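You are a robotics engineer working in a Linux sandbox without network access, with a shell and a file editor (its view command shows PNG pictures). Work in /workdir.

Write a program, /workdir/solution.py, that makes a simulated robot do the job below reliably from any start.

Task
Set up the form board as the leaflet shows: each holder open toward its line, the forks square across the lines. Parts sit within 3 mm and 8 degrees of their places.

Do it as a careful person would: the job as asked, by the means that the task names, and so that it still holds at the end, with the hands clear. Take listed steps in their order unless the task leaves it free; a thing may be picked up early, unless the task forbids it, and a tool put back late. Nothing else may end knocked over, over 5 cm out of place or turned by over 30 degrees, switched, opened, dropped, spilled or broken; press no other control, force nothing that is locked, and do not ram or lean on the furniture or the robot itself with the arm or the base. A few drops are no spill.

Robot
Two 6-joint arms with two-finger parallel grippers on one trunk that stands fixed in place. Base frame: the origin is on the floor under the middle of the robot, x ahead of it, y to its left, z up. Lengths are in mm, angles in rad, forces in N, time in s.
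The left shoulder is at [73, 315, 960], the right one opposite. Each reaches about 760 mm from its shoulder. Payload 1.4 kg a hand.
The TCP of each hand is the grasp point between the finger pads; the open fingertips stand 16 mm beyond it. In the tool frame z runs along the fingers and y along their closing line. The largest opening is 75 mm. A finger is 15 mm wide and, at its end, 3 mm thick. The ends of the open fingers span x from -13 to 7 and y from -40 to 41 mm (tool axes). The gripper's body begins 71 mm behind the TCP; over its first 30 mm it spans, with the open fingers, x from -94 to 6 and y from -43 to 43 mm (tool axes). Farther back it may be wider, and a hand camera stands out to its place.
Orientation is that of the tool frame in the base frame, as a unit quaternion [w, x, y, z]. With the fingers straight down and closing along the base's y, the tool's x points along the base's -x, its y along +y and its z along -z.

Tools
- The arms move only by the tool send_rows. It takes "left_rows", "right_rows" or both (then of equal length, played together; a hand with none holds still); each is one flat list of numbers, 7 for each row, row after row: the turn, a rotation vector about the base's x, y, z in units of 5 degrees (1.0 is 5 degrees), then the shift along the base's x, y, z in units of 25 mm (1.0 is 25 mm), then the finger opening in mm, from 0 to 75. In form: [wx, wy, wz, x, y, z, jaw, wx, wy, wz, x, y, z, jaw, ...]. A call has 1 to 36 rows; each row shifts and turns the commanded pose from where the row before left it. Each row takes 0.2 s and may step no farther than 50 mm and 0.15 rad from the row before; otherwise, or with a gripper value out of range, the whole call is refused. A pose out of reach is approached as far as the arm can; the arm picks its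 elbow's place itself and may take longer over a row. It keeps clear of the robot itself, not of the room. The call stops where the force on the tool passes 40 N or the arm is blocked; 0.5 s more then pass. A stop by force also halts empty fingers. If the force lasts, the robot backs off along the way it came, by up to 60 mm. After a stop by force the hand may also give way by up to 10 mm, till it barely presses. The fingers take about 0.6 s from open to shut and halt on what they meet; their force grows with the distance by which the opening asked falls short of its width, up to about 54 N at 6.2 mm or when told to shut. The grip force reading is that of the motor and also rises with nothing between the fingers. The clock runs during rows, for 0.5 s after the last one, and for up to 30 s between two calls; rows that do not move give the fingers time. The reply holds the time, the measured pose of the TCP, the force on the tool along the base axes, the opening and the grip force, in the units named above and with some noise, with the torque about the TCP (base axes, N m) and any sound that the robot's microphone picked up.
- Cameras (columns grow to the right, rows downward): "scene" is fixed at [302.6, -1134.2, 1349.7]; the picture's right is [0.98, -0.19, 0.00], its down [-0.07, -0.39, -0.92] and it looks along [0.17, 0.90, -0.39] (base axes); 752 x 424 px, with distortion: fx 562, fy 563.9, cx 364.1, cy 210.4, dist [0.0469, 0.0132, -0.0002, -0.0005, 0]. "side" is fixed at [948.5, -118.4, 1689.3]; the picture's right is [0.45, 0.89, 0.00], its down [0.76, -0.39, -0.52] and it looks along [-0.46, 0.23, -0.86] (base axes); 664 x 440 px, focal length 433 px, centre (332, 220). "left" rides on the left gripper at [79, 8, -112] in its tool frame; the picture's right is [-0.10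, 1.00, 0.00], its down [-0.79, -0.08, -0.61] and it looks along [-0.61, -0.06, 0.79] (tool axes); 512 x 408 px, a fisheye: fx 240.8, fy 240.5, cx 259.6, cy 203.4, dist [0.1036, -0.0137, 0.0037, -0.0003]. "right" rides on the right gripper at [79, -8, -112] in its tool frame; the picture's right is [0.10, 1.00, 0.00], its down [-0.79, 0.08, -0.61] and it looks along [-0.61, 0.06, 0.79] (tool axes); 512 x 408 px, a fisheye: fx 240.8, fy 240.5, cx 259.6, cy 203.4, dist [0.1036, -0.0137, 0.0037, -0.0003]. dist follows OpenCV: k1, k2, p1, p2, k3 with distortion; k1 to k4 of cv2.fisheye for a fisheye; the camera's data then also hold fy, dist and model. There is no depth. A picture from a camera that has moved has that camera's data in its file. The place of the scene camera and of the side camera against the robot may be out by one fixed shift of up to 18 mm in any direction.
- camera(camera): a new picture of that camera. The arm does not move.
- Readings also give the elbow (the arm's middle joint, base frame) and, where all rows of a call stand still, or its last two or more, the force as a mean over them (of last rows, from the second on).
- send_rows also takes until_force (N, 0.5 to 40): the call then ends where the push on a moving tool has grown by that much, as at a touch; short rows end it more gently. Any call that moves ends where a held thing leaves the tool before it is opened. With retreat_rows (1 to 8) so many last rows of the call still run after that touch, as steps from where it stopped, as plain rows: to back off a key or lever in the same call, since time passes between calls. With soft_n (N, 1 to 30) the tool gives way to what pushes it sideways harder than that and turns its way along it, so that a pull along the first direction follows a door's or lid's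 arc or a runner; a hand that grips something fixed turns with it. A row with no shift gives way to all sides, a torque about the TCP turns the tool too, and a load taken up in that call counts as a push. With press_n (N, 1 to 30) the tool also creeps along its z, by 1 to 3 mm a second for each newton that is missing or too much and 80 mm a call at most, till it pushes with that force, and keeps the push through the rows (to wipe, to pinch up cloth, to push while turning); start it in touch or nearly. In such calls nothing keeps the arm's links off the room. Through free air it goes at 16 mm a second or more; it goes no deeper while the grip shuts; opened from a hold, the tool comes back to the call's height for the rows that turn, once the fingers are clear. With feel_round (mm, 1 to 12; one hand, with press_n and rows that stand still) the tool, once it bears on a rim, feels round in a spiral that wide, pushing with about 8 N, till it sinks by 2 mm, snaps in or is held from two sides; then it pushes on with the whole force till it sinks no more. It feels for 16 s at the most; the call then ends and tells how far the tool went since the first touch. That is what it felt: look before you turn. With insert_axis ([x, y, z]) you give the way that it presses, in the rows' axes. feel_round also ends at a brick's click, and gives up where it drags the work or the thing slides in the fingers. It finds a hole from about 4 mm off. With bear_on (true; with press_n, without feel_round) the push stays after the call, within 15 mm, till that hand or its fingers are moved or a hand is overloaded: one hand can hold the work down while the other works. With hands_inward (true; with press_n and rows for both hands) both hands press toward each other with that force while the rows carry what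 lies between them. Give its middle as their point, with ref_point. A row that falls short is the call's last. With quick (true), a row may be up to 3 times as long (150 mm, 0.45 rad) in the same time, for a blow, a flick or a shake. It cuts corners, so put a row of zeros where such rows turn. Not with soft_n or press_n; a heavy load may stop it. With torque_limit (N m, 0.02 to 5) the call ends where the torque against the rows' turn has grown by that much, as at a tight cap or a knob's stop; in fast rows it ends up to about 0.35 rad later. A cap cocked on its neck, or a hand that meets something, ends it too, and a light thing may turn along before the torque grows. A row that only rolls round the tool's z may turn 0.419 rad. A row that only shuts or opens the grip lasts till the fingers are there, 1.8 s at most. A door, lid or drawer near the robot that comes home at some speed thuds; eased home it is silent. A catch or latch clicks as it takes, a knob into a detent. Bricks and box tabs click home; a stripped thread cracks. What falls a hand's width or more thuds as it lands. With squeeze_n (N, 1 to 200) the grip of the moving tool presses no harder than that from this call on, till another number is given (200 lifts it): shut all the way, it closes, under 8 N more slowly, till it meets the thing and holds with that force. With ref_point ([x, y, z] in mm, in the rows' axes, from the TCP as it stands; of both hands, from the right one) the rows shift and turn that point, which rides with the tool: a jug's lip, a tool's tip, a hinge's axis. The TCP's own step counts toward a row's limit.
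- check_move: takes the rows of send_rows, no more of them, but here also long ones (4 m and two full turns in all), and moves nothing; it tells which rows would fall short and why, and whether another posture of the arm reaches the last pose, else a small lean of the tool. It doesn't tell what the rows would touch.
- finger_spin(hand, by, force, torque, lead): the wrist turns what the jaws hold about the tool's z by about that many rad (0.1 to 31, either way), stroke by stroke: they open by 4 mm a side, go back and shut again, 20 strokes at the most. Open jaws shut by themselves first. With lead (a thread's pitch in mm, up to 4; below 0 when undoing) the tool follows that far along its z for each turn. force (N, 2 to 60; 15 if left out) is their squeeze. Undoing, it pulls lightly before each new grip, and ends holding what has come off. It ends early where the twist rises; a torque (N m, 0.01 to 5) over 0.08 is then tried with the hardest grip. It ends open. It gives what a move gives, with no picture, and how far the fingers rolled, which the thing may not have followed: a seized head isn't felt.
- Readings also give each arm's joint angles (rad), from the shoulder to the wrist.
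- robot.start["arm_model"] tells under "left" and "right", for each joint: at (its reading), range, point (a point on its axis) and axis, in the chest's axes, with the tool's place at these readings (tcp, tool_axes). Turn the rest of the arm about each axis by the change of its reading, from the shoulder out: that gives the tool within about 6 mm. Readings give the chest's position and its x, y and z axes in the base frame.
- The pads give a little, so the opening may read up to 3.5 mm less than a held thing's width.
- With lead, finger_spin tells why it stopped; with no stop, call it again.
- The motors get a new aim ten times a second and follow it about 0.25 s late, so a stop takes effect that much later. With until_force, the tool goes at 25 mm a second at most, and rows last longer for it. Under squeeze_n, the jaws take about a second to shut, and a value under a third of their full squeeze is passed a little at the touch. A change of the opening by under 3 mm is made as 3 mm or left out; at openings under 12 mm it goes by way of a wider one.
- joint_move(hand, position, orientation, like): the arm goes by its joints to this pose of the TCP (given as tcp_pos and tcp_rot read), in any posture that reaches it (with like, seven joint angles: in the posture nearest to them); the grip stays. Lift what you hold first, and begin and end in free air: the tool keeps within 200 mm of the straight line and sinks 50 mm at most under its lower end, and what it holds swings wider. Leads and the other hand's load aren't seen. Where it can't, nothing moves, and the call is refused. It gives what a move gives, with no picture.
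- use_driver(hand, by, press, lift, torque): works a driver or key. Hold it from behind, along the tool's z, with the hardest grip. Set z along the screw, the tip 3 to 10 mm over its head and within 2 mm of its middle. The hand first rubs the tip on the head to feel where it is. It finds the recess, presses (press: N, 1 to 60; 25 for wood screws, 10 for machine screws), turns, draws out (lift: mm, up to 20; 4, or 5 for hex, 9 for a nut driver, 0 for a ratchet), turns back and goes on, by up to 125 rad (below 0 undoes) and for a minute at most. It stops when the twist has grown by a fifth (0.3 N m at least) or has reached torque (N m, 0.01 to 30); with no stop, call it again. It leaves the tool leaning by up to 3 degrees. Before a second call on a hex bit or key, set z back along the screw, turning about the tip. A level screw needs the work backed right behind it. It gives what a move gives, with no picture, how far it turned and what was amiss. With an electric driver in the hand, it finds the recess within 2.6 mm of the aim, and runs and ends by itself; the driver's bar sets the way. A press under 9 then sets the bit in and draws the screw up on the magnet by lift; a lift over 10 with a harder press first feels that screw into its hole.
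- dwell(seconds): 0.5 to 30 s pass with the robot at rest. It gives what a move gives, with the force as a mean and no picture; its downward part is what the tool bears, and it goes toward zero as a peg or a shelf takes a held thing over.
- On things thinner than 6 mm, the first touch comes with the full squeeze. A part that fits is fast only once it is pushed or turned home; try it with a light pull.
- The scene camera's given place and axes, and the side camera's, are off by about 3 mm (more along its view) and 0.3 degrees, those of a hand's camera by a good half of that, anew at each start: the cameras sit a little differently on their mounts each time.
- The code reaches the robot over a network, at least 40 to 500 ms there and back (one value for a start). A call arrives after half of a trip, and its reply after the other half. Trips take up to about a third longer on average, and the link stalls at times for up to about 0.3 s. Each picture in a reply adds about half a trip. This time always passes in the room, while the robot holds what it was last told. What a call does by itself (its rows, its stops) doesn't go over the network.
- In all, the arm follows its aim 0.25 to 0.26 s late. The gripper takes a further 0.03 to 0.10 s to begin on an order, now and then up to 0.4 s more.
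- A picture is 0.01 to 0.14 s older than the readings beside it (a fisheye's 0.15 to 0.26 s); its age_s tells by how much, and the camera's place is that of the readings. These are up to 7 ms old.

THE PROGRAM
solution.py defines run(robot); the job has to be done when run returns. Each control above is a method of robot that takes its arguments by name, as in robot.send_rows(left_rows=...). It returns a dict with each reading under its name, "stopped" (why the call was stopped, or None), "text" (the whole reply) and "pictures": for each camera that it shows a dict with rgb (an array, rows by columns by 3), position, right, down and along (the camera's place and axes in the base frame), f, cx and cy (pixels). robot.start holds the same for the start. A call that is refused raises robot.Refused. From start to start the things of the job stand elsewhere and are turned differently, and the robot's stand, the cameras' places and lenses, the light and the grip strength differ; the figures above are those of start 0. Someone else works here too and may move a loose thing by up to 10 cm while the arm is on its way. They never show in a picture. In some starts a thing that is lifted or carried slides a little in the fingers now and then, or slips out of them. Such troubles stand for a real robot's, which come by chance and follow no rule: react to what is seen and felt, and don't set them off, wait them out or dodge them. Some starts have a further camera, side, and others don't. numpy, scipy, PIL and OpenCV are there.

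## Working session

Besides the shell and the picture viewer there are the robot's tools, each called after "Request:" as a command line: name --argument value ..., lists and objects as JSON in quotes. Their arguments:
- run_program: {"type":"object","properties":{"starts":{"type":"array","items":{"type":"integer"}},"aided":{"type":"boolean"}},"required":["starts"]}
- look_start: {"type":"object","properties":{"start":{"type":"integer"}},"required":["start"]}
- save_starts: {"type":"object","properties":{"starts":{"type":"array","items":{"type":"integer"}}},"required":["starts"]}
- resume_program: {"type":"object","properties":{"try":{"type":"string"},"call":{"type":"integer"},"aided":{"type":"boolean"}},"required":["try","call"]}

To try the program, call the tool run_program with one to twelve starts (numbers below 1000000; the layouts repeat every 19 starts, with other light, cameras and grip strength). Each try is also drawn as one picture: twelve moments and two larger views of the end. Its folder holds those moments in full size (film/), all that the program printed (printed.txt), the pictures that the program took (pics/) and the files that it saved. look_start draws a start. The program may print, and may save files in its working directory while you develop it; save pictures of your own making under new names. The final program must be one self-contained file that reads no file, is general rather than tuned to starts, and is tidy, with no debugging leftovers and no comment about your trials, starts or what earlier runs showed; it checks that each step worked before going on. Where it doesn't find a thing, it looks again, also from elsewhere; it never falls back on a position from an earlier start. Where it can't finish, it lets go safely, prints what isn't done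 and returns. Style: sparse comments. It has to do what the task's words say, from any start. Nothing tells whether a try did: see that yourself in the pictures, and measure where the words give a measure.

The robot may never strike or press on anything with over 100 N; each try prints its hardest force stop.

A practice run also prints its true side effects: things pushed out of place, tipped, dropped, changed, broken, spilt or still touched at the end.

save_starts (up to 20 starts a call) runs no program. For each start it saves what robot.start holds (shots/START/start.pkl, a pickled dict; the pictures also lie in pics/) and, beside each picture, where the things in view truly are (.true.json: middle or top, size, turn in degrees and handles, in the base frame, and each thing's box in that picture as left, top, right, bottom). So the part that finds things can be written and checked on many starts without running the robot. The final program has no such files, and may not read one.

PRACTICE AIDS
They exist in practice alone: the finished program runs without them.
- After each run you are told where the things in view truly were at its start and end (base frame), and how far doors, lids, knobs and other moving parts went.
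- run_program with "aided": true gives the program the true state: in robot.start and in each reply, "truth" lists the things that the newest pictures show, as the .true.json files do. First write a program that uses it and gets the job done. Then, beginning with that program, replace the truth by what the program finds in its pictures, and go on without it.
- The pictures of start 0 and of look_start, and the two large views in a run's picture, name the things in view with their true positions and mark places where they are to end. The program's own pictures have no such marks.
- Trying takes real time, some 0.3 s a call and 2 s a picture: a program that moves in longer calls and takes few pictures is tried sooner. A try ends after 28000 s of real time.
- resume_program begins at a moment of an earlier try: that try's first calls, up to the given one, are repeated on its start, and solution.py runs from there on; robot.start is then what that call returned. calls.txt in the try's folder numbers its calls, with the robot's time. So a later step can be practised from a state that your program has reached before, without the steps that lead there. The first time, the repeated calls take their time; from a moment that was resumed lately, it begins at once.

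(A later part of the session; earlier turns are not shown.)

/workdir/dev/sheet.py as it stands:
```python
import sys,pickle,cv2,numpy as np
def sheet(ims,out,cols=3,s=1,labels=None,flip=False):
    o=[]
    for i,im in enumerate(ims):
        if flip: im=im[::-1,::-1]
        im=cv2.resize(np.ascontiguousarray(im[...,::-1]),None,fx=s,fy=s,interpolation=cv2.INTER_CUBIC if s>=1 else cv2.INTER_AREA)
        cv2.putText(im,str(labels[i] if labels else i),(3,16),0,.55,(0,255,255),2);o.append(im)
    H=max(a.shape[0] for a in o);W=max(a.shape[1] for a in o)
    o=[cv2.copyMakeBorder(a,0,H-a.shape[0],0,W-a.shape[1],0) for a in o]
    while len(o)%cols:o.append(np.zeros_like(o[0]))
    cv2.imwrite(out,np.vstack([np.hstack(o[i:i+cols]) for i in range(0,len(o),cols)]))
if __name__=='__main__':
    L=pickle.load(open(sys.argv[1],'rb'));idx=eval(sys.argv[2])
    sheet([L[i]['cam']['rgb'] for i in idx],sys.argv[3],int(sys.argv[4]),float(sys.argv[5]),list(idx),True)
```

```bash
cd /workdir && cat src/90_job.py dev/harness.py; cat build.py
```

```text
# ---------------------------------------------------------------- the job

def sits(part, colour, place):
    return part.colour == colour and part.T is not None and np.all(np.less(part.model.apart(part.T, place), (2.4, rad(5.5))))


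class Job(Handler):
    def open_places(self):
        return [(colour, T) for colour, T in PLACES if not any(sits(p, colour, T) for p in self.parts)]

    def loose(self, colour=None):
        return [p for p in self.parts if colour in (None, p.colour) and not any(sits(p, *place) for place in PLACES)]

    def clearing(self, spots, keep):
        """A step that takes a loose part away from the spots."""
        def gap(T):
            return norm((T[:3, 3] - spots)[:, :2]).min()

        for part in sorted((p for p in self.loose() if p not in keep and gap(p.T) < 110), key=lambda p: gap(p.T))[:3]:
            ground = self.ground(part)
            picks = self.picks(part, ground)
            steps = [step._replace(cost=step.cost + extra + moves) for T, extra, moves in self.waysides(part, ground, 60)
                     if gap(T) > 120 for step in [self.best_step(part, picks, T, ground)] if np.isfinite(step.cost)]
            if steps:
                return min(steps, key=lambda s: s.cost)

    def advance(self, colour, goal):
        """Makes one move towards filling a place; False if none is found."""
        if not self.loose(colour):
            self.search(colour)
            return bool(self.loose(colour))
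        parts = self.loose(colour)
        step = self.plan(parts, goal)
        if step is None:
            blocked = not any(self.is_free(p.model, goal, self.ground(p), 1.5) for p in parts)
            step = self.clearing(np.array([goal[:3, 3]] + ([] if blocked else [p.centre for p in parts])), [] if blocked else parts)
            goal = None
        self.log_step(colour, goal, step)  #dev
        if step is None:
            self.failed_poses = []
            self.inspect(parts)
            return False
        self.fetch(step)
        if self.hold:
            self.deliver(step.target, goal)
        return True

    def recover(self, goal):
        """Gets back into free air after a stop or a drop."""
        if self.hold and self.hold.arm.width < 4:
            self.forget(self.hold.part, self.hold.arm.tool[:3, 3], next(self.numbers))
            self.hold = None
        for arm in self.arms:
            if np.abs(arm.q - self.parked(arm)).max() > 0.1:
                self.rise(arm, UP)
                if not self.hold:
                    self.look(arm)
        if self.hold:
            self.look_at_hold("missed")
            self.deliver(None, goal)

    def guarded(self, action, *arguments, goal=None):
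        """Does something; after a stop or a drop it recovers and returns None."""
        try:
            return action(*arguments)
        except (Stopped, Dropped) as trouble:
            self.log('TROUBLE', repr(trouble))  #dev
            reason = trouble
        for attempt in range(5):
            try:
                return self.recover(None if attempt else goal)
            except (Stopped, Dropped) as trouble:
                self.log('TROUBLE again', repr(trouble))  #dev
                reason = trouble
        raise Unfinished(f"the arm did not get free ({reason})")

    def fill(self, colour, goal):
        idle, self.failed_poses = 0, []
        for _ in range(14):
            if idle >= 2 or any(sits(p, colour, goal) for p in self.parts):
                break
            idle += self.guarded(self.advance, colour, goal, goal=goal) is False

    def work(self):
        self.find_board()
        self.guarded(self.survey, self.bench_points(), 1.1, 6)
        self.take_stock()
        self.log_stock()  #dev
        for colour in STOCK:
            if self.missing(colour) > 0:
                self.guarded(self.search, colour)
        self.guarded(self.inspect, [p for p in self.parts if p.fit.lead < CLEAR_LEAD])
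        for _ in range(3):
            for colour, goal in sorted(self.open_places(), key=lambda p: (list(STOCK).index(p[0]), -p[1][0, 3])):
                self.fill(colour, goal)
            self.guarded(self.inspect, [p for p in self.parts if BOARD.distance(p.centre * (1, 1, 0)) <= 0])
            self.log_stock()  #dev
            if not self.open_places():
                break

    def finish(self):
        if self.hold:
            self.let_go()
        for arm in sorted(self.arms, key=lambda a: -np.abs(a.q - self.parked(a)).max()):
            self.park(arm)


def run(robot):
    job = Job(robot)
    for action in (job.work, lambda: job.guarded(job.finish), job.finish):
        try:
            action()
        except (Unfinished, Stopped, Dropped, robot.Refused) as reason:
            print("Stopped early:", reason)
    for colour, T in job.open_places():
        print(f"Not done: the {colour} {MODELS[colour].kind} at ({T[0, 3]:.0f}, {T[1, 3]:.0f}) on the board")


# ---- development harness
import pickle as _pk, time as _time, sys as _sys
np.set_printoptions(precision=2, suppress=True, linewidth=190)
class Recorder:
    def __init__(s, robot):
        s.robot=robot; s.start=robot.start; s.Refused=robot.Refused; s.f=open('calls.pkl','wb'); s.put('start',{},robot.start); s.n=0; s.truth=None; s.clock=0
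    def put(s,name,kw,r):
        r=dict(r)
        if 'pictures' in r:
            r['pictures']={k:dict(p,rgb=cv2.imencode('.png',p['rgb'])[1]) for k,p in r['pictures'].items()}
        _pk.dump((name,kw,r),s.f); s.f.flush()
    def __getattr__(s,name):
        def call(**kw):
            r=getattr(s.robot,name)(**kw); s.put(name,kw,r); s.n+=1; s.last=r; s.truth=r.get('truth'); s.clock=r.get('clock',s.clock); return r
        return call
def load_calls(d):
    out=[];f=open(d+'/calls.pkl','rb')
    while True:
        try: n,kw,r=_pk.load(f)
        except (EOFError,_pk.UnpicklingError): return out
        for p in r.get('pictures',{}).values(): p['rgb']=cv2.imdecode(p['rgb'],1)
        out.append((n,kw,r))
class Replay:
    class Refused(Exception): pass
    class End(BaseException): pass
    def __init__(s,d): s.calls=load_calls(d); s.start=s.calls[0][2]; s.n=0; s.truth=None; s.clock=0
    def __getattr__(s,name):
        def call(**kw):
            s.n+=1
            if s.n>=len(s.calls) or s.calls[s.n][0]!=name: raise s.End(f'{s.n} {name}')
            s.last=s.calls[s.n][2]; s.truth=s.last.get('truth'); s.clock=s.last.get('clock',s.clock); return s.last
        return call
def true_board(start):
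    f=min(tuple(t['centre']) for t in start['truth'] if t['name']=='routing fork');return np.array([f[0]-25,f[1]-308,760.])
def aimed(arm,p,tilt=0,roll=0,side=0):
    r=arm.root(arm.x)[:3,3];a=np.arctan2(p[1]-r[1],p[0]-r[0])
    return pose(rot([0,0,a])@rot([0,-rad(tilt),0])@rot([rad(side),0,0])@rot([0,0,rad(roll)])@FINGERS_DOWN,p)
def true_parts(tr):
    B=true_board({'truth':tr}) if not isinstance(tr,tuple) else tr[1]
    if isinstance(tr,tuple): tr=tr[0]
    out=[]
    for t in tr:
        m={'clip':NEST,'guid':POST,'conn':HOLDER,'rout':FORK}.get(t['name'][:4])
        if m is not None: out.append((m,np.array(t['centre'])-B,t))
    return out
def compare(parts,TP,quiet=False):
    out=[]
    for p in parts:
        c=carry(p.T,p.model.middle);m,ct,t=min((x for x in TP if x[0] is p.model),key=lambda x:norm(x[1]-c))
        tilt=np.degrees(angle(p.T[:3,2],UP));yaw=np.degrees(np.arctan2(p.T[1,0],p.T[0,0]))
        dy={HOLDER:(yaw-t['yaw'])%360-180,FORK:(yaw-t['yaw'])%180-90}.get(m,0)
        bad=norm(c-ct)>3 or abs(tilt-t['tilt'])>5 or (abs(dy)>5 and t['tilt']<60)
        out.append((norm(c-ct),tilt-t['tilt'],bad))
        if bad or not quiet: print('%-6s'%p.colour,ct.astype(int),'err',(c-ct).round(1),'tilt %.0f/%d dyaw %.0f'%(tilt,t['tilt'],dy),np.array(p.fit[2:]),'BAD' if bad else '')
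    return np.array(out)
def iter_calls(d):
    f=open(d+'/calls.pkl','rb');n,kw,r=_pk.load(f)
    for p in r.get('pictures',{}).values(): p['rgb']=cv2.imdecode(p['rgb'],1)
    yield n,kw,r
def dump_scene(w,f='scene.pkl'):
    _pk.dump(dict(arms=[(a.x,a.root_guess) for a in w.arms],leaflet=w.leaflet,parts=[(p.colour,tuple(p.fit)) for p in w.parts]),open(f,'wb'))
def overlay(v,items,centre,half=45,s=4,pts=None):
    uv=v.project(np.asarray(centre,float));x,y=np.clip(np.rint(uv).astype(int),-100,600)
    im=np.pad(v.rgb,((300,300),(300,300),(0,0)))[y+300-half:y+300+half,x+300-half:x+300+half]
    im=cv2.resize(np.clip(255*(im/255)**.75,0,255).astype(np.uint8),None,fx=s,fy=s,interpolation=cv2.INTER_CUBIC)
    def put(P,c):
        for p in (v.project(P)-(x-half,y-half)+.5)*s-.5: cv2.circle(im,(int(round(p[0]*4)),int(round(p[1]*4))),2,c,-1,cv2.LINE_AA,2)
    for m,T in items: put(carry(T,m.outline(carry(inv(T),v.T[:3,3])).points),(0,255,255))
    if pts is not None: put(pts,(255,0,255))
    return im[::-1,::-1]
_LOG=[None]
def _log(s,*a):
    if _LOG[0] is not None: print('[%d]'%getattr(s.robot,'n',0),*[x.round(2) if isinstance(x,np.ndarray) else x for x in a],file=_LOG[0],flush=True)
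def _truth_err(s,m,T):
    tr=getattr(s.robot,'truth',None)
    if not tr: return ''
    c=carry(T,m.middle);L=[x for x in true_parts((tr,true_board(s.robot.start))) if x[0] is m and norm(x[1]-c)<40]
    if not L: return 'no truth'
    _,ct,t=min(L,key=lambda x:norm(x[1]-c));yaw=np.degrees(np.arctan2(T[1,0],T[0,0]))
    return 'err %s tilt %.0f/%.0f dyaw %.1f'%((c-ct).round(1),np.degrees(angle(T[:3,2],UP)),t['tilt'],{HOLDER:(yaw-t['yaw'])%360-180,FORK:(yaw-t['yaw'])%180-90}.get(m,0))
def _crop(s,v,m,T,tag):
    if _LOG[0] is None: return
    import os;os.makedirs('crops',exist_ok=True)
    cv2.imwrite('crops/%04d_%s.jpg'%(s.robot.n,tag),overlay(v,[(m,T)],carry(T,m.middle),64,2)[...,::-1])
def _log_part(s,tag,p):
    s.log(tag,p.colour,p.centre.round(1),'tilt %.0f yaw %.1f'%(np.degrees(angle(p.T[:3,2],UP)),np.degrees(np.arctan2(p.T[1,0],p.T[0,0]))),np.array(p.fit[2:]),_truth_err(s,p.model,p.T),'SITS' if any(sits(p,*x) for x in PLACES) else '')
    _crop(s,s.views[-1],p.model,p.T,tag[:3])
def _log_hold(s,v,patch,H,when,slid,gain):
    h=s.hold;m=h.part.model;T=v.tool@h.H
    d=lambda A:np.r_[np.degrees(rotvec(A[:3,:3]@H[:3,:3].T))[1],(carry(A,m.centre)-carry(H,m.centre))[[0,2]]].round(1)
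    s.log('hold',when,'w %.1f'%h.arm.width,'SLID' if np.allclose(h.H,slid) else 'stay',d(h.H),'alt',d(slid),'gain %.2f of %.2f'%(gain,match([patch],T[None])[0]),'' if v.placed else 'noreg',_truth_err(s,m,T))
    _crop(s,v,m,T,'hold')
def _log_step(s,colour,goal,st):
    if st is None: return s.log('=== NO STEP',colour,[(p.centre.astype(int).tolist(),len(s.picks(p,s.ground(p)))) for p in s.loose(colour)])
    s.log('===',st.part.colour,st.part.centre.astype(int),'tilt %.0f'%np.degrees(angle(st.part.T[:3,2],UP)),st.arm.name,'cost %.1f'%st.cost,'tool tilt %.0f'%np.degrees(np.arccos(-st.pick[2,2])),'grasp at',carry(st.grasp,PAD_MIDDLE).round(),'dir',st.grasp[:3,2].round(1),'y',st.grasp[:3,1].round(),'DIRECT' if st.target is goal else 'CLEAR' if goal is None else 'RELAY',st.target[:3,3].round(),'t %.0f cpu %.0f'%(getattr(s.robot,'clock',0),_time.process_time()))
def _log_stock(s):
    s.log('stock',len(s.parts),{c:s.missing(c) for c in STOCK if s.missing(c)},'open',len(s.open_places()),'leaflet',None if s.leaflet is None else s.leaflet[:2,3].round(),'views',len(s.views))
    for p in s.parts: s.log('   ',p.colour,p.centre.round(1),'tilt %.0f yaw %.1f'%(np.degrees(angle(p.T[:3,2],UP)),np.degrees(np.arctan2(p.T[1,0],p.T[0,0]))),np.array(p.fit[2:]))
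def _log_view(s,v):
    if _LOG[0] is None: return
    if not hasattr(s,'_vf'): s._vf=open('views.pkl','wb')
    h=s.hold
    _pk.dump(dict(n=s.robot.n,arm=v.arm.name,T=v.T,mount=v.mount,jaw=v.jaw,cov=v.covariance,placed=v.placed,white=np.median(v.arm.whites,0) if v.arm.whites else None,balls=v.balls,
        parts=[(p.colour,p.T,tuple(p.fit[2:])) for p in s.parts if p.T is not None],hold=h and (h.part.colour,h.H),leaflet=s.leaflet,x=v.arm.x,root=v.arm.root(v.arm.x),truth=getattr(s.robot,'truth',None)),s._vf);s._vf.flush()
Workplace.log_view=_log_view
Workplace.log,Workplace.log_part,Workplace.log_hold,Workplace.log_step,Workplace.log_stock=_log,_log_part,_log_hold,_log_step,_log_stock
_run=run
def run(robot):
    import traceback
    _LOG[0]=open('log.txt','w');robot=Recorder(robot)
    try: _run(robot)
    except Exception: traceback.print_exc(file=_LOG[0]);print(traceback.format_exc()[-300:])
    print('calls',robot.n,'clock',robot.clock,'cpu %.0f'%_time.process_time());_LOG[0].flush()
import glob,sys
src=''.join(open(f).read() for f in sorted(glob.glob('/workdir/src/*.py')))
dev=open('/workdir/dev/harness.py').read()
open('/workdir/dev/sol.py','w').write(src+dev)
if sys.argv[1:]==['final']:
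    open('/workdir/solution.py','w').write(''.join(l for l in src.splitlines(True) if not l.rstrip().endswith('#dev')))
elif len(sys.argv)>1:
    open('/workdir/solution.py','w').write(src+dev+''.join('\n'+open(f).read() for f in sys.argv[1:] if f!='dev'))
```

```bash
cd /workdir && ls runs dev && cat dev/ed.py dev/lg.sh dev/st.py dev/mv.py dev/cr.py dev/f1.py && ls runs/013_start30 && du -sh runs
```

```text
dev:
__pycache__
board.py
cal.pkl
cal1.py
cal2.py
col.py
cr.py
e1.py
e2.py
e3.py
e4.py
ed.py
f1.py
f2.py
fake.py
geo.py
harness.py
jd.py
kin.py
lg.sh
mos0.py
mv.py
ortho.py
p1.py
p2.py
p3.py
rect.py
sheet.py
sol.py
st.py
t1.py
t2.py
t4.py
views.py
z1.py
z10.py
z2.py
z3.py
z4.py
z5.py
z6.py
z7.py
z8.py
z9.py

runs:
003_start0
004_start0
005_start0
006_start0
006_start1
006_start2
007_start1
007_start2
007_start3
007_start7
008_start2
008_start3
009_start2
010_start19
010_start20
010_start21
010_start22
010_start23
010_start24
010_start25
011_start19
011_start21
012_start38
012_start40
012_start57
012_start59
012_start76
012_start78
012_start97
013_start30
013_start33
013_start41
013_start46
013_start50
013_start53
def sub(f,a,b,n=1):
    f=f if f.startswith('/') else '/workdir/'+f
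    s=open(f).read();assert s.count(a)>=1,(f,a);open(f,'w').write(s.replace(a,b) if n==0 else s.replace(a,b,n))
#!/bin/bash
# lg.sh RUN FROM TO [grep-v pattern]
awk -F'[][]' -v a=$2 -v b=$3 '$2>=a && $2<=b || $2==""' /workdir/runs/$1/log.txt | grep -v -E "${4:-ZZZ}" | sed -E 's/ +/ /g; s/\[ /[/g; s/ \]/]/g' | cut -c1-190
import sys,glob,re,collections
# hold looks that slid or are off, insertion tries, reviews
for f in sorted(glob.glob(f'/workdir/runs/{sys.argv[1]}*/log.txt')):
    print(f.split('/')[-2]);col='';c=collections.Counter();over=0
    for l in open(f):
        l=re.sub(r' +',' ',l.strip()).replace('[ ','[').replace(' ]',']');w=l.split()
        if len(w)<2: continue
        if w[1]=='===':
            col=w[2]+(' tips' if ' 57.]' in l else '');c['steps']+=1
        if w[1]=='over': over+=1
        if w[1] in('released','===','replanned') and over: c['tries%d'%over]+=1;over=0
        if w[1]=='pushed': c['pushed']+=1
        if w[1]=='review': c['review']+=1
        if w[1]=='hold':
            c['hold']+=1
            m=re.search(r'err \[(.*?)\] tilt (\d+)/(\d+)',l);bad=False
            if m:
                e=[float(x) for x in m[1].split()];bad=max(abs(e[0]),abs(e[1]))>2.2 or abs(e[2])>3.2 or abs(int(m[2])-int(m[3]))>4
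            if bad or 'SLID' in l: print('  ','BAD' if bad else 'ok ',col,l[:150])
    print('  ',dict(c))
# parts that turn up somewhere new, away from the hands
import sys,pickle,numpy as np
def calls(d):
    f=open(d+'/calls.pkl','rb')
    while True:
        try: yield pickle.load(f)
        except (EOFError,pickle.UnpicklingError): return
if __name__=='__main__':
  for d in sys.argv[1:]:
    seen=[];print(d)
    for i,(n,kw,r) in enumerate(calls('../runs/'+d)):
        if r.get('stopped'): print(' ',i,'STOP',r['stopped'])
        if 'left_tcp_pos' in r: tcp=np.array([r['left_tcp_pos'],r['right_tcp_pos']]);wd=[r['left_gripper_width'],r['right_gripper_width']]
        for t in r.get('truth') or []:
            c=np.array(t['centre'])
            if 'leaflet' in t['name'] and not any(s[0]==t['name'] for s in seen): seen.append((t['name'],c))
            if not any(s[0]==t['name'] and np.linalg.norm(s[1]-c)<4 for s in seen):
                g=np.linalg.norm(tcp-c,axis=1)
                if i and g.min()>45: print(' ',i,n,t['name'],c,'tilt',t['tilt'],'tcp gap',g.round(),'width',wd[g.argmin()])
                seen.append((t['name'],c))
import sys,glob,cv2,os
from sheet import sheet
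ims=[];lab=[]
for n in sys.argv[2:]:
    for f in sorted(glob.glob(f'/workdir/runs/{sys.argv[1]}/crops/{int(n):04d}_*.jpg')): ims.append(cv2.imread(f)[...,::-1]);lab.append(os.path.basename(f)[:-4])
sheet(ims,'/workdir/v/s.png',5,1,lab)
from sol import *
import sys;sys.path.insert(0,'..')
from truth import start,truth
from fake import Dry
def ideal(n):
    rb=Dry(n);w=Job(rb)
    for a in w.arms: a.root_guess=shift(a.root_in_base-rb.B)
    L=[t for t in truth(n) if 'leaflet' in t['name']]
    if L:
        t=L[0];R=rot(UP*rad(t['yaw']+90));w.leaflet=pose(R,(np.array(t['centre'])-rb.B-R@(96,0,0))*(1,1,0))
    else: w.leaflet=shift((230,0,0))
    w.set_station();return w
def put(w,c,T): p=Part(c,Fit(T,None,1,1,1,1),0);w.parts.append(p);return p
if __name__=='__main__':
  for n in map(int,sys.argv[1:]):
    w=ideal(n);print('layout',n,w.robot.B[:2],w.leaflet[:2,3].round())
    for c,T in sorted(PLACES,key=lambda p:(list(STOCK).index(p[0]),-p[1][0,3])):
        m=MODELS[c];g=grasps_of(m);s=''
        best=np.inf
        for a in w.arms:
            cost,tools,_=w.options(a,m,T,g.tools,w.ground(),False);tot=cost+g.costs;k=tot.argmin();best=min(best,tot[k])
            s+=' %s n%3d '%(a.name[0],np.isfinite(cost).sum())+('cost %.1f tilt %.0f y %s at %s'%(tot[k],np.degrees(np.arccos(-tools[k][2,2])),g.tools[k][:3,1].round(),carry(g.tools[k],PAD_MIDDLE).round()) if np.isfinite(tot[k]) else '')
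        if best>3: print('  ',c,T[:2,3],s)
        put(w,c,T)
calls.pkl
calls.txt
crops
film
film.png
log.txt
pics
printed.txt
solution.py
views.pkl
1.6G	runs
```

```bash
cd /workdir && grep -h "hold " runs/013_*/log.txt | grep -i SLID | cut -c1-190
```

```text
[83] hold carried w 45.0 SLID [29.3  6.9 14.6] alt [29.3  6.9 14.6] gain 0.75 of 0.58  err [-2.6 -2.7  2.3] tilt 30/31 dyaw 0.0
[295] hold carried w 12.9 SLID [-0.3 -0.3 -0.2] alt [-0.3 -0.3 -0.2] gain 0.12 of 0.45  err [ 0.4 -0.8  0.3] tilt 0/0 dyaw 0.2
[111] hold carried w 46.1 SLID [-0.2  0.1  0.1] alt [-0.2  0.1  0.1] gain 0.11 of 0.75  err [-4.7 -0.6  0.9] tilt 1/2 dyaw -6.7
[128] hold missed w 46.1 SLID [-1.5 -0.7  0. ] alt [-1.5 -0.7  0. ] gain 0.22 of 0.77 noreg err [-3.3  0.5  1.1] tilt 6/4 dyaw -4.2
[196] hold gripped w 22.4 SLID [-28.5   7.3  20.8] alt [-28.5   7.3  20.8] gain 0.28 of 0.25  err [ -1.8   6.  -18.3] tilt 107/78 dyaw 0.0
[199] hold carried w 22.4 SLID [-22.9  -9.5  -1.6] alt [-22.9  -9.5  -1.6] gain 0.09 of -0.06  err [ -0.9  -6.4 -13.5] tilt 112/61 dyaw 0.0
[223] hold carried w 22.4 SLID [30.9 -1.7  2.7] alt [30.9 -1.7  2.7] gain 0.09 of 0.17  err [ 3.2 -0.6 -6.7] tilt 59/89 dyaw 0.0
[244] hold carried w 22.6 SLID [-9.7 -0.1  8.5] alt [-9.7 -0.1  8.5] gain 0.27 of 0.81 noreg err [-1.5  5.6 -7.6] tilt 80/89 dyaw 0.0
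[304] hold carried w 22.3 SLID [56.7 -3.5  9.4] alt [56.7 -3.5  9.4] gain 0.20 of 0.04  err [13.4 16.5 -5.5] tilt 147/93 dyaw 0.0
[322] hold gripped w 22.7 SLID [31.  18.4  6.7] alt [31.  18.4  6.7] gain 0.18 of -0.01 noreg err [  3.3  -0.6 -20.8] tilt 150/180 dyaw 0.0
[325] hold carried w 22.7 SLID [-36.2 -22.9  -2.2] alt [-36.2 -22.9  -2.2] gain 0.45 of 0.31  err [ 3.5 -1.6 -4.7] tilt 126/120 dyaw 0.0
[404] hold carried w 16.6 SLID [-3.2  0.2  6.1] alt [-3.2  0.2  6.1] gain 0.08 of 1.02  err [ 1.  -0.1 -7.7] tilt 54/57 dyaw 0.0
[531] hold carried w 12.7 SLID [ 1.4  0.1 -0.1] alt [ 1.4  0.1 -0.1] gain 0.14 of 0.30  err [ 0.6 -0.4  0. ] tilt 2/1 dyaw -0.4
[220] hold gripped w 18.2 SLID [-0.6  0.   0.7] alt [-0.6  0.   0.7] gain 0.16 of 0.54  err [ 0.6 -0.9  0.1] tilt 63/63 dyaw 0.0
[255] hold carried w 13.0 SLID [ 3.6  0.1 -0.8] alt [ 3.6  0.1 -0.8] gain 0.18 of 0.38  err [ 0.  -0.2  1.7] tilt 4/1 dyaw 0.0
[316] hold carried w 12.8 SLID [0.8 0.1 0. ] alt [0.8 0.1 0. ] gain 0.12 of 0.23  err [-0.6  0.3  1. ] tilt 1/1 dyaw -1.1
[272] hold carried w 13.0 SLID [ 4.5  0.2 -1.2] alt [ 4.5  0.2 -1.2] gain 0.18 of 0.49  err [ 1.3 -0.5  1.6] tilt 5/1 dyaw -0.3
[332] hold carried w 12.8 SLID [1.7 0.2 0.1] alt [1.7 0.2 0.1] gain 0.16 of 0.26  err [ 0.  -0.3  0.1] tilt 2/1 dyaw -0.2
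[278] hold carried w 12.9 SLID [ 2.4 -0.1 -3.3] alt [ 2.4 -0.1 -3.3] gain 0.15 of 0.37  err [ 0.2 -0.5  2.6] tilt 3/0 dyaw 0.2
[85] hold carried w 45.1 SLID [1.2 0.4 0.6] alt [1.2 0.4 0.6] gain 0.08 of 0.87  err [ 0.7 -0.1 -0.5] tilt 2/1 dyaw 0.2
[367] hold carried w 13.0 SLID [-1.7 -0.1  0.1] alt [-1.7 -0.1  0.1] gain 0.12 of 0.68  err [0.5 0.5 0.2] tilt 2/0 dyaw 0.4
[402] hold carried w 26.0 SLID [-9.7 -3.7 11.7] alt [-9.7 -3.7 11.7] gain 0.13 of 1.18  err [-0.3 -5.9 -8.5] tilt 9/2 dyaw 1.7
[519] hold gripped w 13.0 SLID [ 1.1 -0.2  0.5] alt [ 1.1 -0.2  0.5] gain 0.18 of 0.41  err [0.4 0.8 0.4] tilt 1/0 dyaw -0.4
[533] hold gripped w 13.0 SLID [ 3.1 -0.3 -1.1] alt [ 3.1 -0.3 -1.1] gain 0.17 of 0.52  err [0.3 0.3 1.2] tilt 3/0 dyaw -0.0
[550] hold carried w 13.0 SLID [3.2 0.2 0.3] alt [3.2 0.2 0.3] gain 0.15 of 0.36  err [0.3 0.4 0.9] tilt 3/1 dyaw 0.2
[554] hold missed w 13.0 SLID [-0.5 -0.4  1.1] alt [-0.5 -0.4  1.1] gain 0.04 of 0.35  err [ 0.6 -0.   0.2] tilt 1/4 dyaw -0.4
[581] hold gripped w 13.0 SLID [ 2.8 -0.4  0.2] alt [ 2.8 -0.4  0.2] gain 0.19 of 0.45  err [0.8 1.1 0. ] tilt 3/1 dyaw 0.3
[648] hold gripped w 13.0 SLID [ 3.2 -0.1  0.1] alt [ 3.2 -0.1  0.1] gain 0.17 of 0.39  err [0.7 1.1 0.1] tilt 3/0 dyaw -0.6
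[666] hold carried w 13.0 SLID [17.  -0.1  0.9] alt [17.  -0.1  0.9] gain 0.09 of 0.43  err [ 2.   3.7 -1.1] tilt 17/0 dyaw -0.0
[673] hold missed w 13.0 SLID [-12.   -0.3   0.1] alt [-12.   -0.3   0.1] gain 0.05 of 0.23  err [ 1.4  0.9 -0.6] tilt 12/17 dyaw -0.3
[691] hold carried w 13.0 SLID [ 5.7  0.3 -1.3] alt [ 5.7  0.3 -1.3] gain 0.15 of 0.51  err [0.9 0.5 1.2] tilt 6/0 dyaw -0.3
[743] hold gripped w 13.0 SLID [ 3.7 -0.1  0.4] alt [ 3.7 -0.1  0.4] gain 0.18 of 0.50  err [ 0.9  0.8 -0.1] tilt 4/0 dyaw 0.1
[775] hold carried w 13.0 SLID [ 3.1  0.1 -0.6] alt [ 3.1  0.1 -0.6] gain 0.19 of 0.46  err [0.6 0.8 1. ] tilt 3/0 dyaw -0.0
[816] hold carried w 13.0 SLID [ 3.5  0.3 -1.2] alt [ 3.5  0.3 -1.2] gain 0.15 of 0.37  err [0.4 0.1 1.1] tilt 4/0 dyaw 0.3
[826] hold gripped w 13.0 SLID [ 3.5 -0.1 -0.6] alt [ 3.5 -0.1 -0.6] gain 0.15 of 0.45  err [0.9 0.6 0.3] tilt 3/0 dyaw -0.1
[843] hold carried w 13.0 SLID [ 2.4 -0.1 -1.4] alt [ 2.4 -0.1 -1.4] gain 0.15 of 0.31  err [-0.  -0.   1.1] tilt 3/0 dyaw 0.0
[929] hold gripped w 13.0 SLID [ 3.8 -0.3 -1.4] alt [ 3.8 -0.3 -1.4] gain 0.17 of 0.44  err [-0.2  0.8  1.1] tilt 4/1 dyaw 0.8
[1002] hold carried w 13.0 SLID [18.5  1.4 -3.6] alt [18.5  1.4 -3.6] gain 0.17 of 0.49  err [1.7 3.3 1.9] tilt 18/0 dyaw -0.3
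[1021] hold carried w 13.0 SLID [ 1.8 -0.  -0.6] alt [ 1.8 -0.  -0.6] gain 0.12 of 0.32  err [0.  0.1 1.4] tilt 2/0 dyaw -0.1
```

```bash
cd /workdir/dev && ./lg.sh 013_start33 180 345 "over|down|at grasp" | cut -c1-200; python3 cr.py 013_start33 191 192 193 194 195 196 199 203 204 205 206 207 208 209 210 211 212 213 214 215 216 217 218 219 220 223
```

```text
[180] hold gripped w 35.4 stay [-0.4 -0.5 -0.2] alt [-1.1 -0.9 0.3] gain 0.01 of 0.95 err [-0.2 0.2 1.] tilt 0/0 dyaw -0.9
[183] hold carried w 35.3 stay [-0. 0.1 0.1] alt [-0.5 -0.4 1.2] gain 0.02 of 0.73 err [0.2 -0.2 0.1] tilt 1/0 dyaw -0.1
[190] released green [80.2 -200.1 12.2] tilt 0 yaw 135.6 [0.97 0.51 0.36 0.25] err [0.2 -0.1 -0.] tilt 0/0 dyaw 0.6 SITS
[190] === white [-40 268 -5] tilt 79 left cost 7.6 tool tilt 4 grasp at [0. 0. 22.] dir [-1. 0. -0.3] y [0. 1. 0.] RELAY [-107. -77. 12.] t 462 cpu 55
[193] before pick white [-40.5 268.1 -5.4] tilt 79 yaw 178.0 [0.5 0.44 0.23 0.25] err [0.5 0.2 0.4] tilt 79/78 dyaw 0.0 
[195] gripped 22.4 of 24
[196] hold gripped w 22.4 SLID [-28.5 7.3 20.8] alt [-28.5 7.3 20.8] gain 0.28 of 0.25 err [-1.8 6. -18.3] tilt 107/78 dyaw 0.0
[199] hold carried w 22.4 SLID [-22.9 -9.5 -1.6] alt [-22.9 -9.5 -1.6] gain 0.09 of -0.06 err [-0.9 -6.4 -13.5] tilt 112/61 dyaw 0.0
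[199] no room at tool pose [inf]
[199] replanned [-128.02 -110.29 11.93] 6.7373328035834525
[201] hold carried w 22.4 stay [-0. -0.1 -0.1] alt [-1. -0. -0.5] gain -0.01 of 0.07 err [6.1 3.3 -12.4] tilt 91/41 dyaw 0.0
[201] review green [80.19 -200.07 12.17] [0.24 0.27 0.97 0.97] [0.49 0.25 0.29 0.17] [0.14 0.]
[206] review green [80.19 -200.07 12.17] [0.31 0.26 0.97 0.97] [0.56 0.34 0.28 0.15] [0.21 0.01]
[206] review white [-117.99 -100.52 11.93] [0.06 -0.04 1. 0.5] [0.59 0.53 0.07 0.16] [14.75 2.12]
[206] released white [-118.3 -113.8 19.6] tilt 145 yaw -43.2 [0.59 0.53 0.06 0.25] err [-11.3 12.5 12.6] tilt 145/90 dyaw 0.0 
[210] review white [-118.34 -113.81 19.57] [0.09 -0.15 0.99 0.59] [0.42 0.33 0.01 0.15] [7.35 0.78]
[210] inspected white [-119.5 -117.8 12.2] tilt 89 yaw -25.6 [0.4 0.39 -0.02 0.07] err [-10.9 10.8 0.1] tilt 89/90 dyaw 0.0 
[210] === white [-119 -117 12] tilt 89 right cost 5.4 tool tilt 51 grasp at [0. 0. 17.] dir [-0.6 0. -0.8] y [0. 1. 0.] RELAY [-75. 35. 0.] t 515 cpu 63
[213] review white [-119.5 -117.76 12.24] [0.05 -0.12 1. 0.4] [0.36 0.28 0.11 0.06] [9.42 2.69]
[213] before pick white [-112.3 -123.5 10.9] tilt 93 yaw 179.2 [0.33 0.32 0.02 0.08] err [-6.2 5.6 -0.8] tilt 93/90 dyaw 0.0 
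[213] === white [-112 -123 10] tilt 93 right cost 7.1 tool tilt 3 grasp at [0. 0. 12.] dir [-1. 0. -0.] y [0. 1. 0.] RELAY [-105. -69. 12.] t 529 cpu 66
[215] before pick white [-112.8 -125.3 11.] tilt 88 yaw 176.8 [0.32 0.32 -0.01 0.09] err [-6.6 3.8 -1.2] tilt 88/90 dyaw 0.0 
[219] gripped 22.4 of 24
[220] hold gripped w 22.4 stay [-0.1 -0.4 -0.3] alt [-11.9 -1. -3.1] gain 0.10 of 0.26 err [-0.1 1.5 -1.5] tilt 88/90 dyaw 0.0
[223] hold carried w 22.4 SLID [30.9 -1.7 2.7] alt [30.9 -1.7 2.7] gain 0.09 of 0.17 err [3.2 -0.6 -6.7] tilt 59/89 dyaw 0.0
[223] replanned [-107. 20.88 11.93] 6.233764153660111
[225] hold carried w 22.4 stay [-0. 0.1 0.1] alt [15.9 3.1 4.1] gain 0.01 of -0.01 err [6.1 -1.9 -5.] tilt 90/57 dyaw 0.0
[230] review black [40.29 -26.45 9.96] [-1.36 -0.26 1. 1.08] [-0.4 0. -0.03 0.02] [23.88 2.16]
[230] released white [-129.1 28.9 12.6] tilt 87 yaw -141.2 [0.4 0.36 0.05 0.25] err [-2.7 1.2 0.3] tilt 87/90 dyaw 0.0 
[235] inspected white [-115.5 35.9 12.8] tilt 95 yaw -83.7 [0.64 0.59 0.03 0.13] err [-0.5 10.6 1.3] tilt 95/90 dyaw 0.0 
[235] === white [-115 35 12] tilt 95 left cost 7.3 tool tilt 13 grasp at [0. 0. 12.] dir [1. 0. -0.1] y [0. 1. 0.] RELAY [-141. 452. -8.] t 580 cpu 73
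[237] before pick white [-114.4 35.2 12.1] tilt 91 yaw -84.4 [0.55 0.53 -0. 0.25] err [0.5 9.7 0.2] tilt 91/90 dyaw 0.0 
[240] gripped 22.6 of 24
[241] hold gripped w 22.6 stay [0. -0.6 -0.5] alt [-3.1 2.9 4.6] gain 0.15 of 0.14 err [6.7 0.8 0.6] tilt 91/90 dyaw 0.0
[244] hold carried w 22.6 SLID [-9.7 -0.1 8.5] alt [-9.7 -0.1 8.5] gain 0.27 of 0.81 noreg err [-1.5 5.6 -7.6] tilt 80/89 dyaw 0.0
[249] released white [-146.6 457.6 -7.9] tilt 89 yaw -147.4 [1.22 0.93 0.42 0.25] err [-0.1 1.5 0.1] tilt 89/90 dyaw 0.0 
[253] inspected white [-145.7 457. -7.9] tilt 90 yaw 34.3 [1.15 0.89 0.39 0.25] err [0.7 0.9 0.] tilt 90/90 dyaw 0.0 
[253] === white [-145 456 -7] tilt 90 left cost 2.0 tool tilt 37 grasp at [0. 0. 22.] dir [0.8 0. -0.6] y [0. 1. 0.] DIRECT [0. 22. 0.] t 617 cpu 78
[255] before pick white [-146.5 456.5 -7.5] tilt 89 yaw 33.8 [1.14 0.88 0.4 0.25] err [-0.1 0.4 0.4] tilt 89/90 dyaw 0.0 
[257] gripped 22.4 of 24
[258] hold gripped w 22.4 stay [0.3 0.5 0.3] alt [0.6 0.5 0.3] gain -0.01 of 0.94 err [0.7 -0.8 0.4] tilt 90/90 dyaw 0.0
[261] hold carried w 22.4 stay [0. -0.1 -0.1] alt [0.7 -0. -0.2] gain 0.01 of 0.21 err [0.6 -0.2 -0.2] tilt 0/1 dyaw 0.0
[261] review green [80.19 -200.07 12.17] [0.22 0.16 0.89 0.97] [0.44 0.24 0.23 0.07] [1.09 0.01]
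[266] review green [80.19 -200.07 12.17] [0.3 0.14 0.89 0.97] [0.51 0.35 0.22 0.07] [1.32 0.01]
[266] released white [0. 22. 14.6] tilt 0 yaw -8.3 [0.51 0.36 0.29 0.25] err [0. 0. 0.5] tilt 0/0 dyaw 0.0 SITS
[266] === white [20 268 -5] tilt 77 left cost 8.1 tool tilt 28 grasp at [0. 0. 12.] dir [1. 0. 0.3] y [0. 1. 0.] RELAY [-83. 56. 12.] t 651 cpu 83
[268] review white [20.8 268.46 -5.39] [0.08 0.06 0.72 0.41] [0.17 0.17 0.09 0.05] [0.64 0.03]
[268] before pick white [20.9 267.9 -5.6] tilt 77 yaw -174.9 [0.34 0.33 0.18 0.25] err [-0.1 -0.1 0.] tilt 77/78 dyaw 0.0 
[272] gripped 22.4 of 24
[273] hold gripped w 22.4 stay [-0.2 0. -0.] alt [-1.6 6.3 9.2] gain 0.06 of -0.16 noreg err [1. 0.2 0.1] tilt 77/78 dyaw 0.0
[277] hold carried w 22.4 stay [0. -0. -0.] alt [0.7 -0. 0.] gain -0.00 of 0.53 err [0.5 0.1 -0.3] tilt 90/90 dyaw 0.0
[277] review white [0.02 22.02 14.64] [0.11 0.15 0.98 0.51] [0.26 0.17 0.15 0.11] [0.75 0.]
[282] review white [0.02 22.02 14.64] [0.1 0.13 0.98 0.51] [0.25 0.15 0.15 0.09] [0.7 0.]
[282] released white [-92.9 48.4 13.5] tilt 83 yaw -66.2 [0.43 0.35 0.11 0.25] err [0.6 2.4 0.7] tilt 83/90 dyaw 0.0 
[284] review white [0.02 22.02 14.64] [0.03 0.04 1. 0.51] [0.21 0.15 0.04 0.02] [20.12 0.56]
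[286] inspected white [-101.4 56.5 13.] tilt 84 yaw -38.6 [0.67 0.55 0.07 0.03] err [-5.8 7.8 0.4] tilt 84/90 dyaw 0.0 
[286] === white [-101 56 13] tilt 84 right cost 1.2 tool tilt 54 grasp at [0. 0. 22.] dir [-0.5 0. -0.9] y [0. 1. 0.] DIRECT [-90. -148. 0.] t 694 cpu 89
[289] review white [-101.43 56.54 13.02] [0.13 -0.01 1. 0.67] [0.5 0.39 0.15 0.03] [14.31 0.65]
[289] before pick white [-110.1 43.2 13.8] tilt 80 yaw 155.6 [0.54 0.43 0.15 0.04] err [-17.1 -2.6 0.7] tilt 80/90 dyaw 0.0 
[289] === white [-110 43 13] tilt 80 right cost 1.0 tool tilt 42 grasp at [0. 0. 22.] dir [-0.6 0. -0.8] y [0. 1. 0.] DIRECT [-90. -148. 0.] t 707 cpu 90
[291] review white [-110.14 43.2 13.82] [0.12 -0.04 1. 0.54] [0.42 0.39 0.03 0.09] [6.84 0.54]
[291] before pick white [-109.6 37.5 11.2] tilt 83 yaw 91.7 [0.34 0.34 0. 0.02] err [-13.8 -15. -1.5] tilt 83/90 dyaw 0.0 
[291] === white [-109 37 11] tilt 83 right cost 1.7 tool tilt 53 grasp at [0. 0. 22.] dir [-0.5 0. -0.9] y [0. 1. 0.] DIRECT [-90. -148. 0.] t 713 cpu 92
[293] review white [-109.64 37.48 11.2] [0.13 -0.08 1. 0.34] [0.62 0.52 0.1 0.11] [16.67 2.73]
[293] before pick white [-111.7 55.3 13.2] tilt 95 yaw 96.6 [0.63 0.51 0.14 0.14] err [-27.6 2.7 1.7] tilt 95/90 dyaw 0.0 
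[293] === white [-111 55 13] tilt 95 left cost 6.7 tool tilt 5 grasp at [0. 0. 12.] dir [1. 0. -0.] y [0. 1. 0.] RELAY [-108. -43. 12.] t 719 cpu 94
[296] before pick white [-109.8 55.5 12.9] tilt 93 yaw 102.5 [0.48 0.43 0.05 0.25] err [-25.6 2.7 1.3] tilt 93/90 dyaw 0.0 
[300] gripped 22.3 of 24
[301] hold gripped w 22.3 stay [-0.1 -0. 0.] alt [-4.5 -11.9 -1.8] gain 0.13 of 0.02 err [-25.6 -8.6 1.1] tilt 93/90 dyaw 0.0
[304] hold carried w 22.3 SLID [56.7 -3.5 9.4] alt [56.7 -3.5 9.4] gain 0.20 of 0.04 err [13.4 16.5 -5.5] tilt 147/93 dyaw 0.0
[304] no room at tool pose [inf]
[304] replanned [-123.18 453.01 -8.07] 7.748187776321451
[306] hold carried w 22.3 stay [0. -0. -0.] alt [-1.1 -1.1 -0.7] gain 0.01 of -0.45 noreg err [-7.1 3.9 -19.1] tilt 91/149 dyaw 0.0
[306] review orange [-100.36 254.59 7.11] [0.24 0.09 0.87 1.06] [0.4 0.4 0.07 0.03] [15.22 0.08]
[311] review orange [-100.36 254.59 7.11] [0.24 0.18 0.91 1.06] [0.54 0.42 0.2 0.08] [15.58 0.01]
[311] review black [24.85 362.15 9.13] [-0.04 -0.13 0.85 0.96] [0.11 0.06 -0.1 0.1] [2.75 0.63]
[311] released white [-113.6 449.3 -7.3] tilt 84 yaw 36.7 [0.51 0.47 0.06 0.25] err [4.2 -2.5 -9.9] tilt 84/180 dyaw 0.0 
[315] inspected white [-121.4 454.7 -3.8] tilt 179 yaw 81.5 [0.91 0.86 0.38 0.25] err [1.5 -0.2 0.3] tilt 179/180 dyaw 0.0 
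[315] === white [-121 454 -3] tilt 179 left cost 7.8 tool tilt 69 grasp at [0. 0. 12.] dir [-0.9 0. 0.4] y [0. 1. 0.] RELAY [-133. 422. -8.] t 773 cpu 101
[317] review orange [-100.36 254.59 7.11] [0.23 0.13 0.89 1.06] [0.58 0.42 0.14 0.1] [15.27 0.02]
[317] review black [24.85 362.15 9.13] [-0.03 -0.12 0.9 0.96] [0.01 0.04 -0.08 0.] [0.84 0.38]
[317] review black [24.93 308.14 8.98] [-0.15 -0.09 0.88 0.86] [-0.06 -0.03 -0.08 0.05] [0.38 0.54]
[317] before pick white [-121.9 454.6 -3.9] tilt 179 yaw 80.3 [0.81 0.73 0.28 0.25] err [1. -0.4 0.2] tilt 179/180 dyaw 0.0 
[321] gripped 22.7 of 24
[322] hold gripped w 22.7 SLID [31. 18.4 6.7] alt [31. 18.4 6.7] gain 0.18 of -0.01 noreg err [3.3 -0.6 -20.8] tilt 150/180 dyaw 0.0
[325] hold carried w 22.7 SLID [-36.2 -22.9 -2.2] alt [-36.2 -22.9 -2.2] gain 0.45 of 0.31 err [3.5 -1.6 -4.7] tilt 126/120 dyaw 0.0
[325] replanned [-57.28 198.85 11.93] 6.06841622286409
[327] hold carried w 22.7 stay [0. -0.1 -0.1] alt [6.4 2.7 -3.9] gain 0.05 of 0.28 err [-0.3 -1. -6.6] tilt 90/85 dyaw 0.0
[332] review white [-56.9 212.84 11.93] [-0.01 -0.16 1. 0.81] [0.24 0.3 -0.08 0.18] [5.08 0.73]
[332] released white [-61.7 217.9 12.4] tilt 88 yaw 171.2 [0.06 0.04 0.03 0.25] err [6.2 2.8 0.2] tilt 88/90 dyaw 0.0 
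[336] inspected white [-67.3 214.5 12.9] tilt 93 yaw -31.9 [0.38 0.1 0.43 0.2] err [0.4 -0.5 1.2] tilt 93/90 dyaw 0.0 
[336] === white [-67 214 12] tilt 93 left cost 3.8 tool tilt 33 grasp at [0. 0. 17.] dir [0.9 0. -0.5] y [0. 1. 0.] DIRECT [-90. -148. 0.] t 816 cpu 109
[338] before pick white [-67.3 214.5 12.7] tilt 93 yaw -55.3 [0.31 0.04 0.44 0.25] err [0.4 -0.6 1.] tilt 93/90 dyaw 0.0 
[341] gripped 22.6 of 24
[342] hold gripped w 22.6 stay [-0.5 -0.6 -0.4] alt [3.1 -0.4 0.2] gain 0.03 of 0.11 err [0.4 -0.3 0.3] tilt 92/90 dyaw 0.0
[345] hold carried w 22.6 stay [-0. 0. 0.] alt [4.3 -1.8 -1.4] gain 0.05 of -0.34 err [-0.7 0.2 -0.7] tilt 0/2 dyaw 0.0
[345] review white [0.02 22.02 14.64] [0.03 -0.07 0.81 0.51] [0.08 0.02 -0.05 0.06] [3.8 0.]
```

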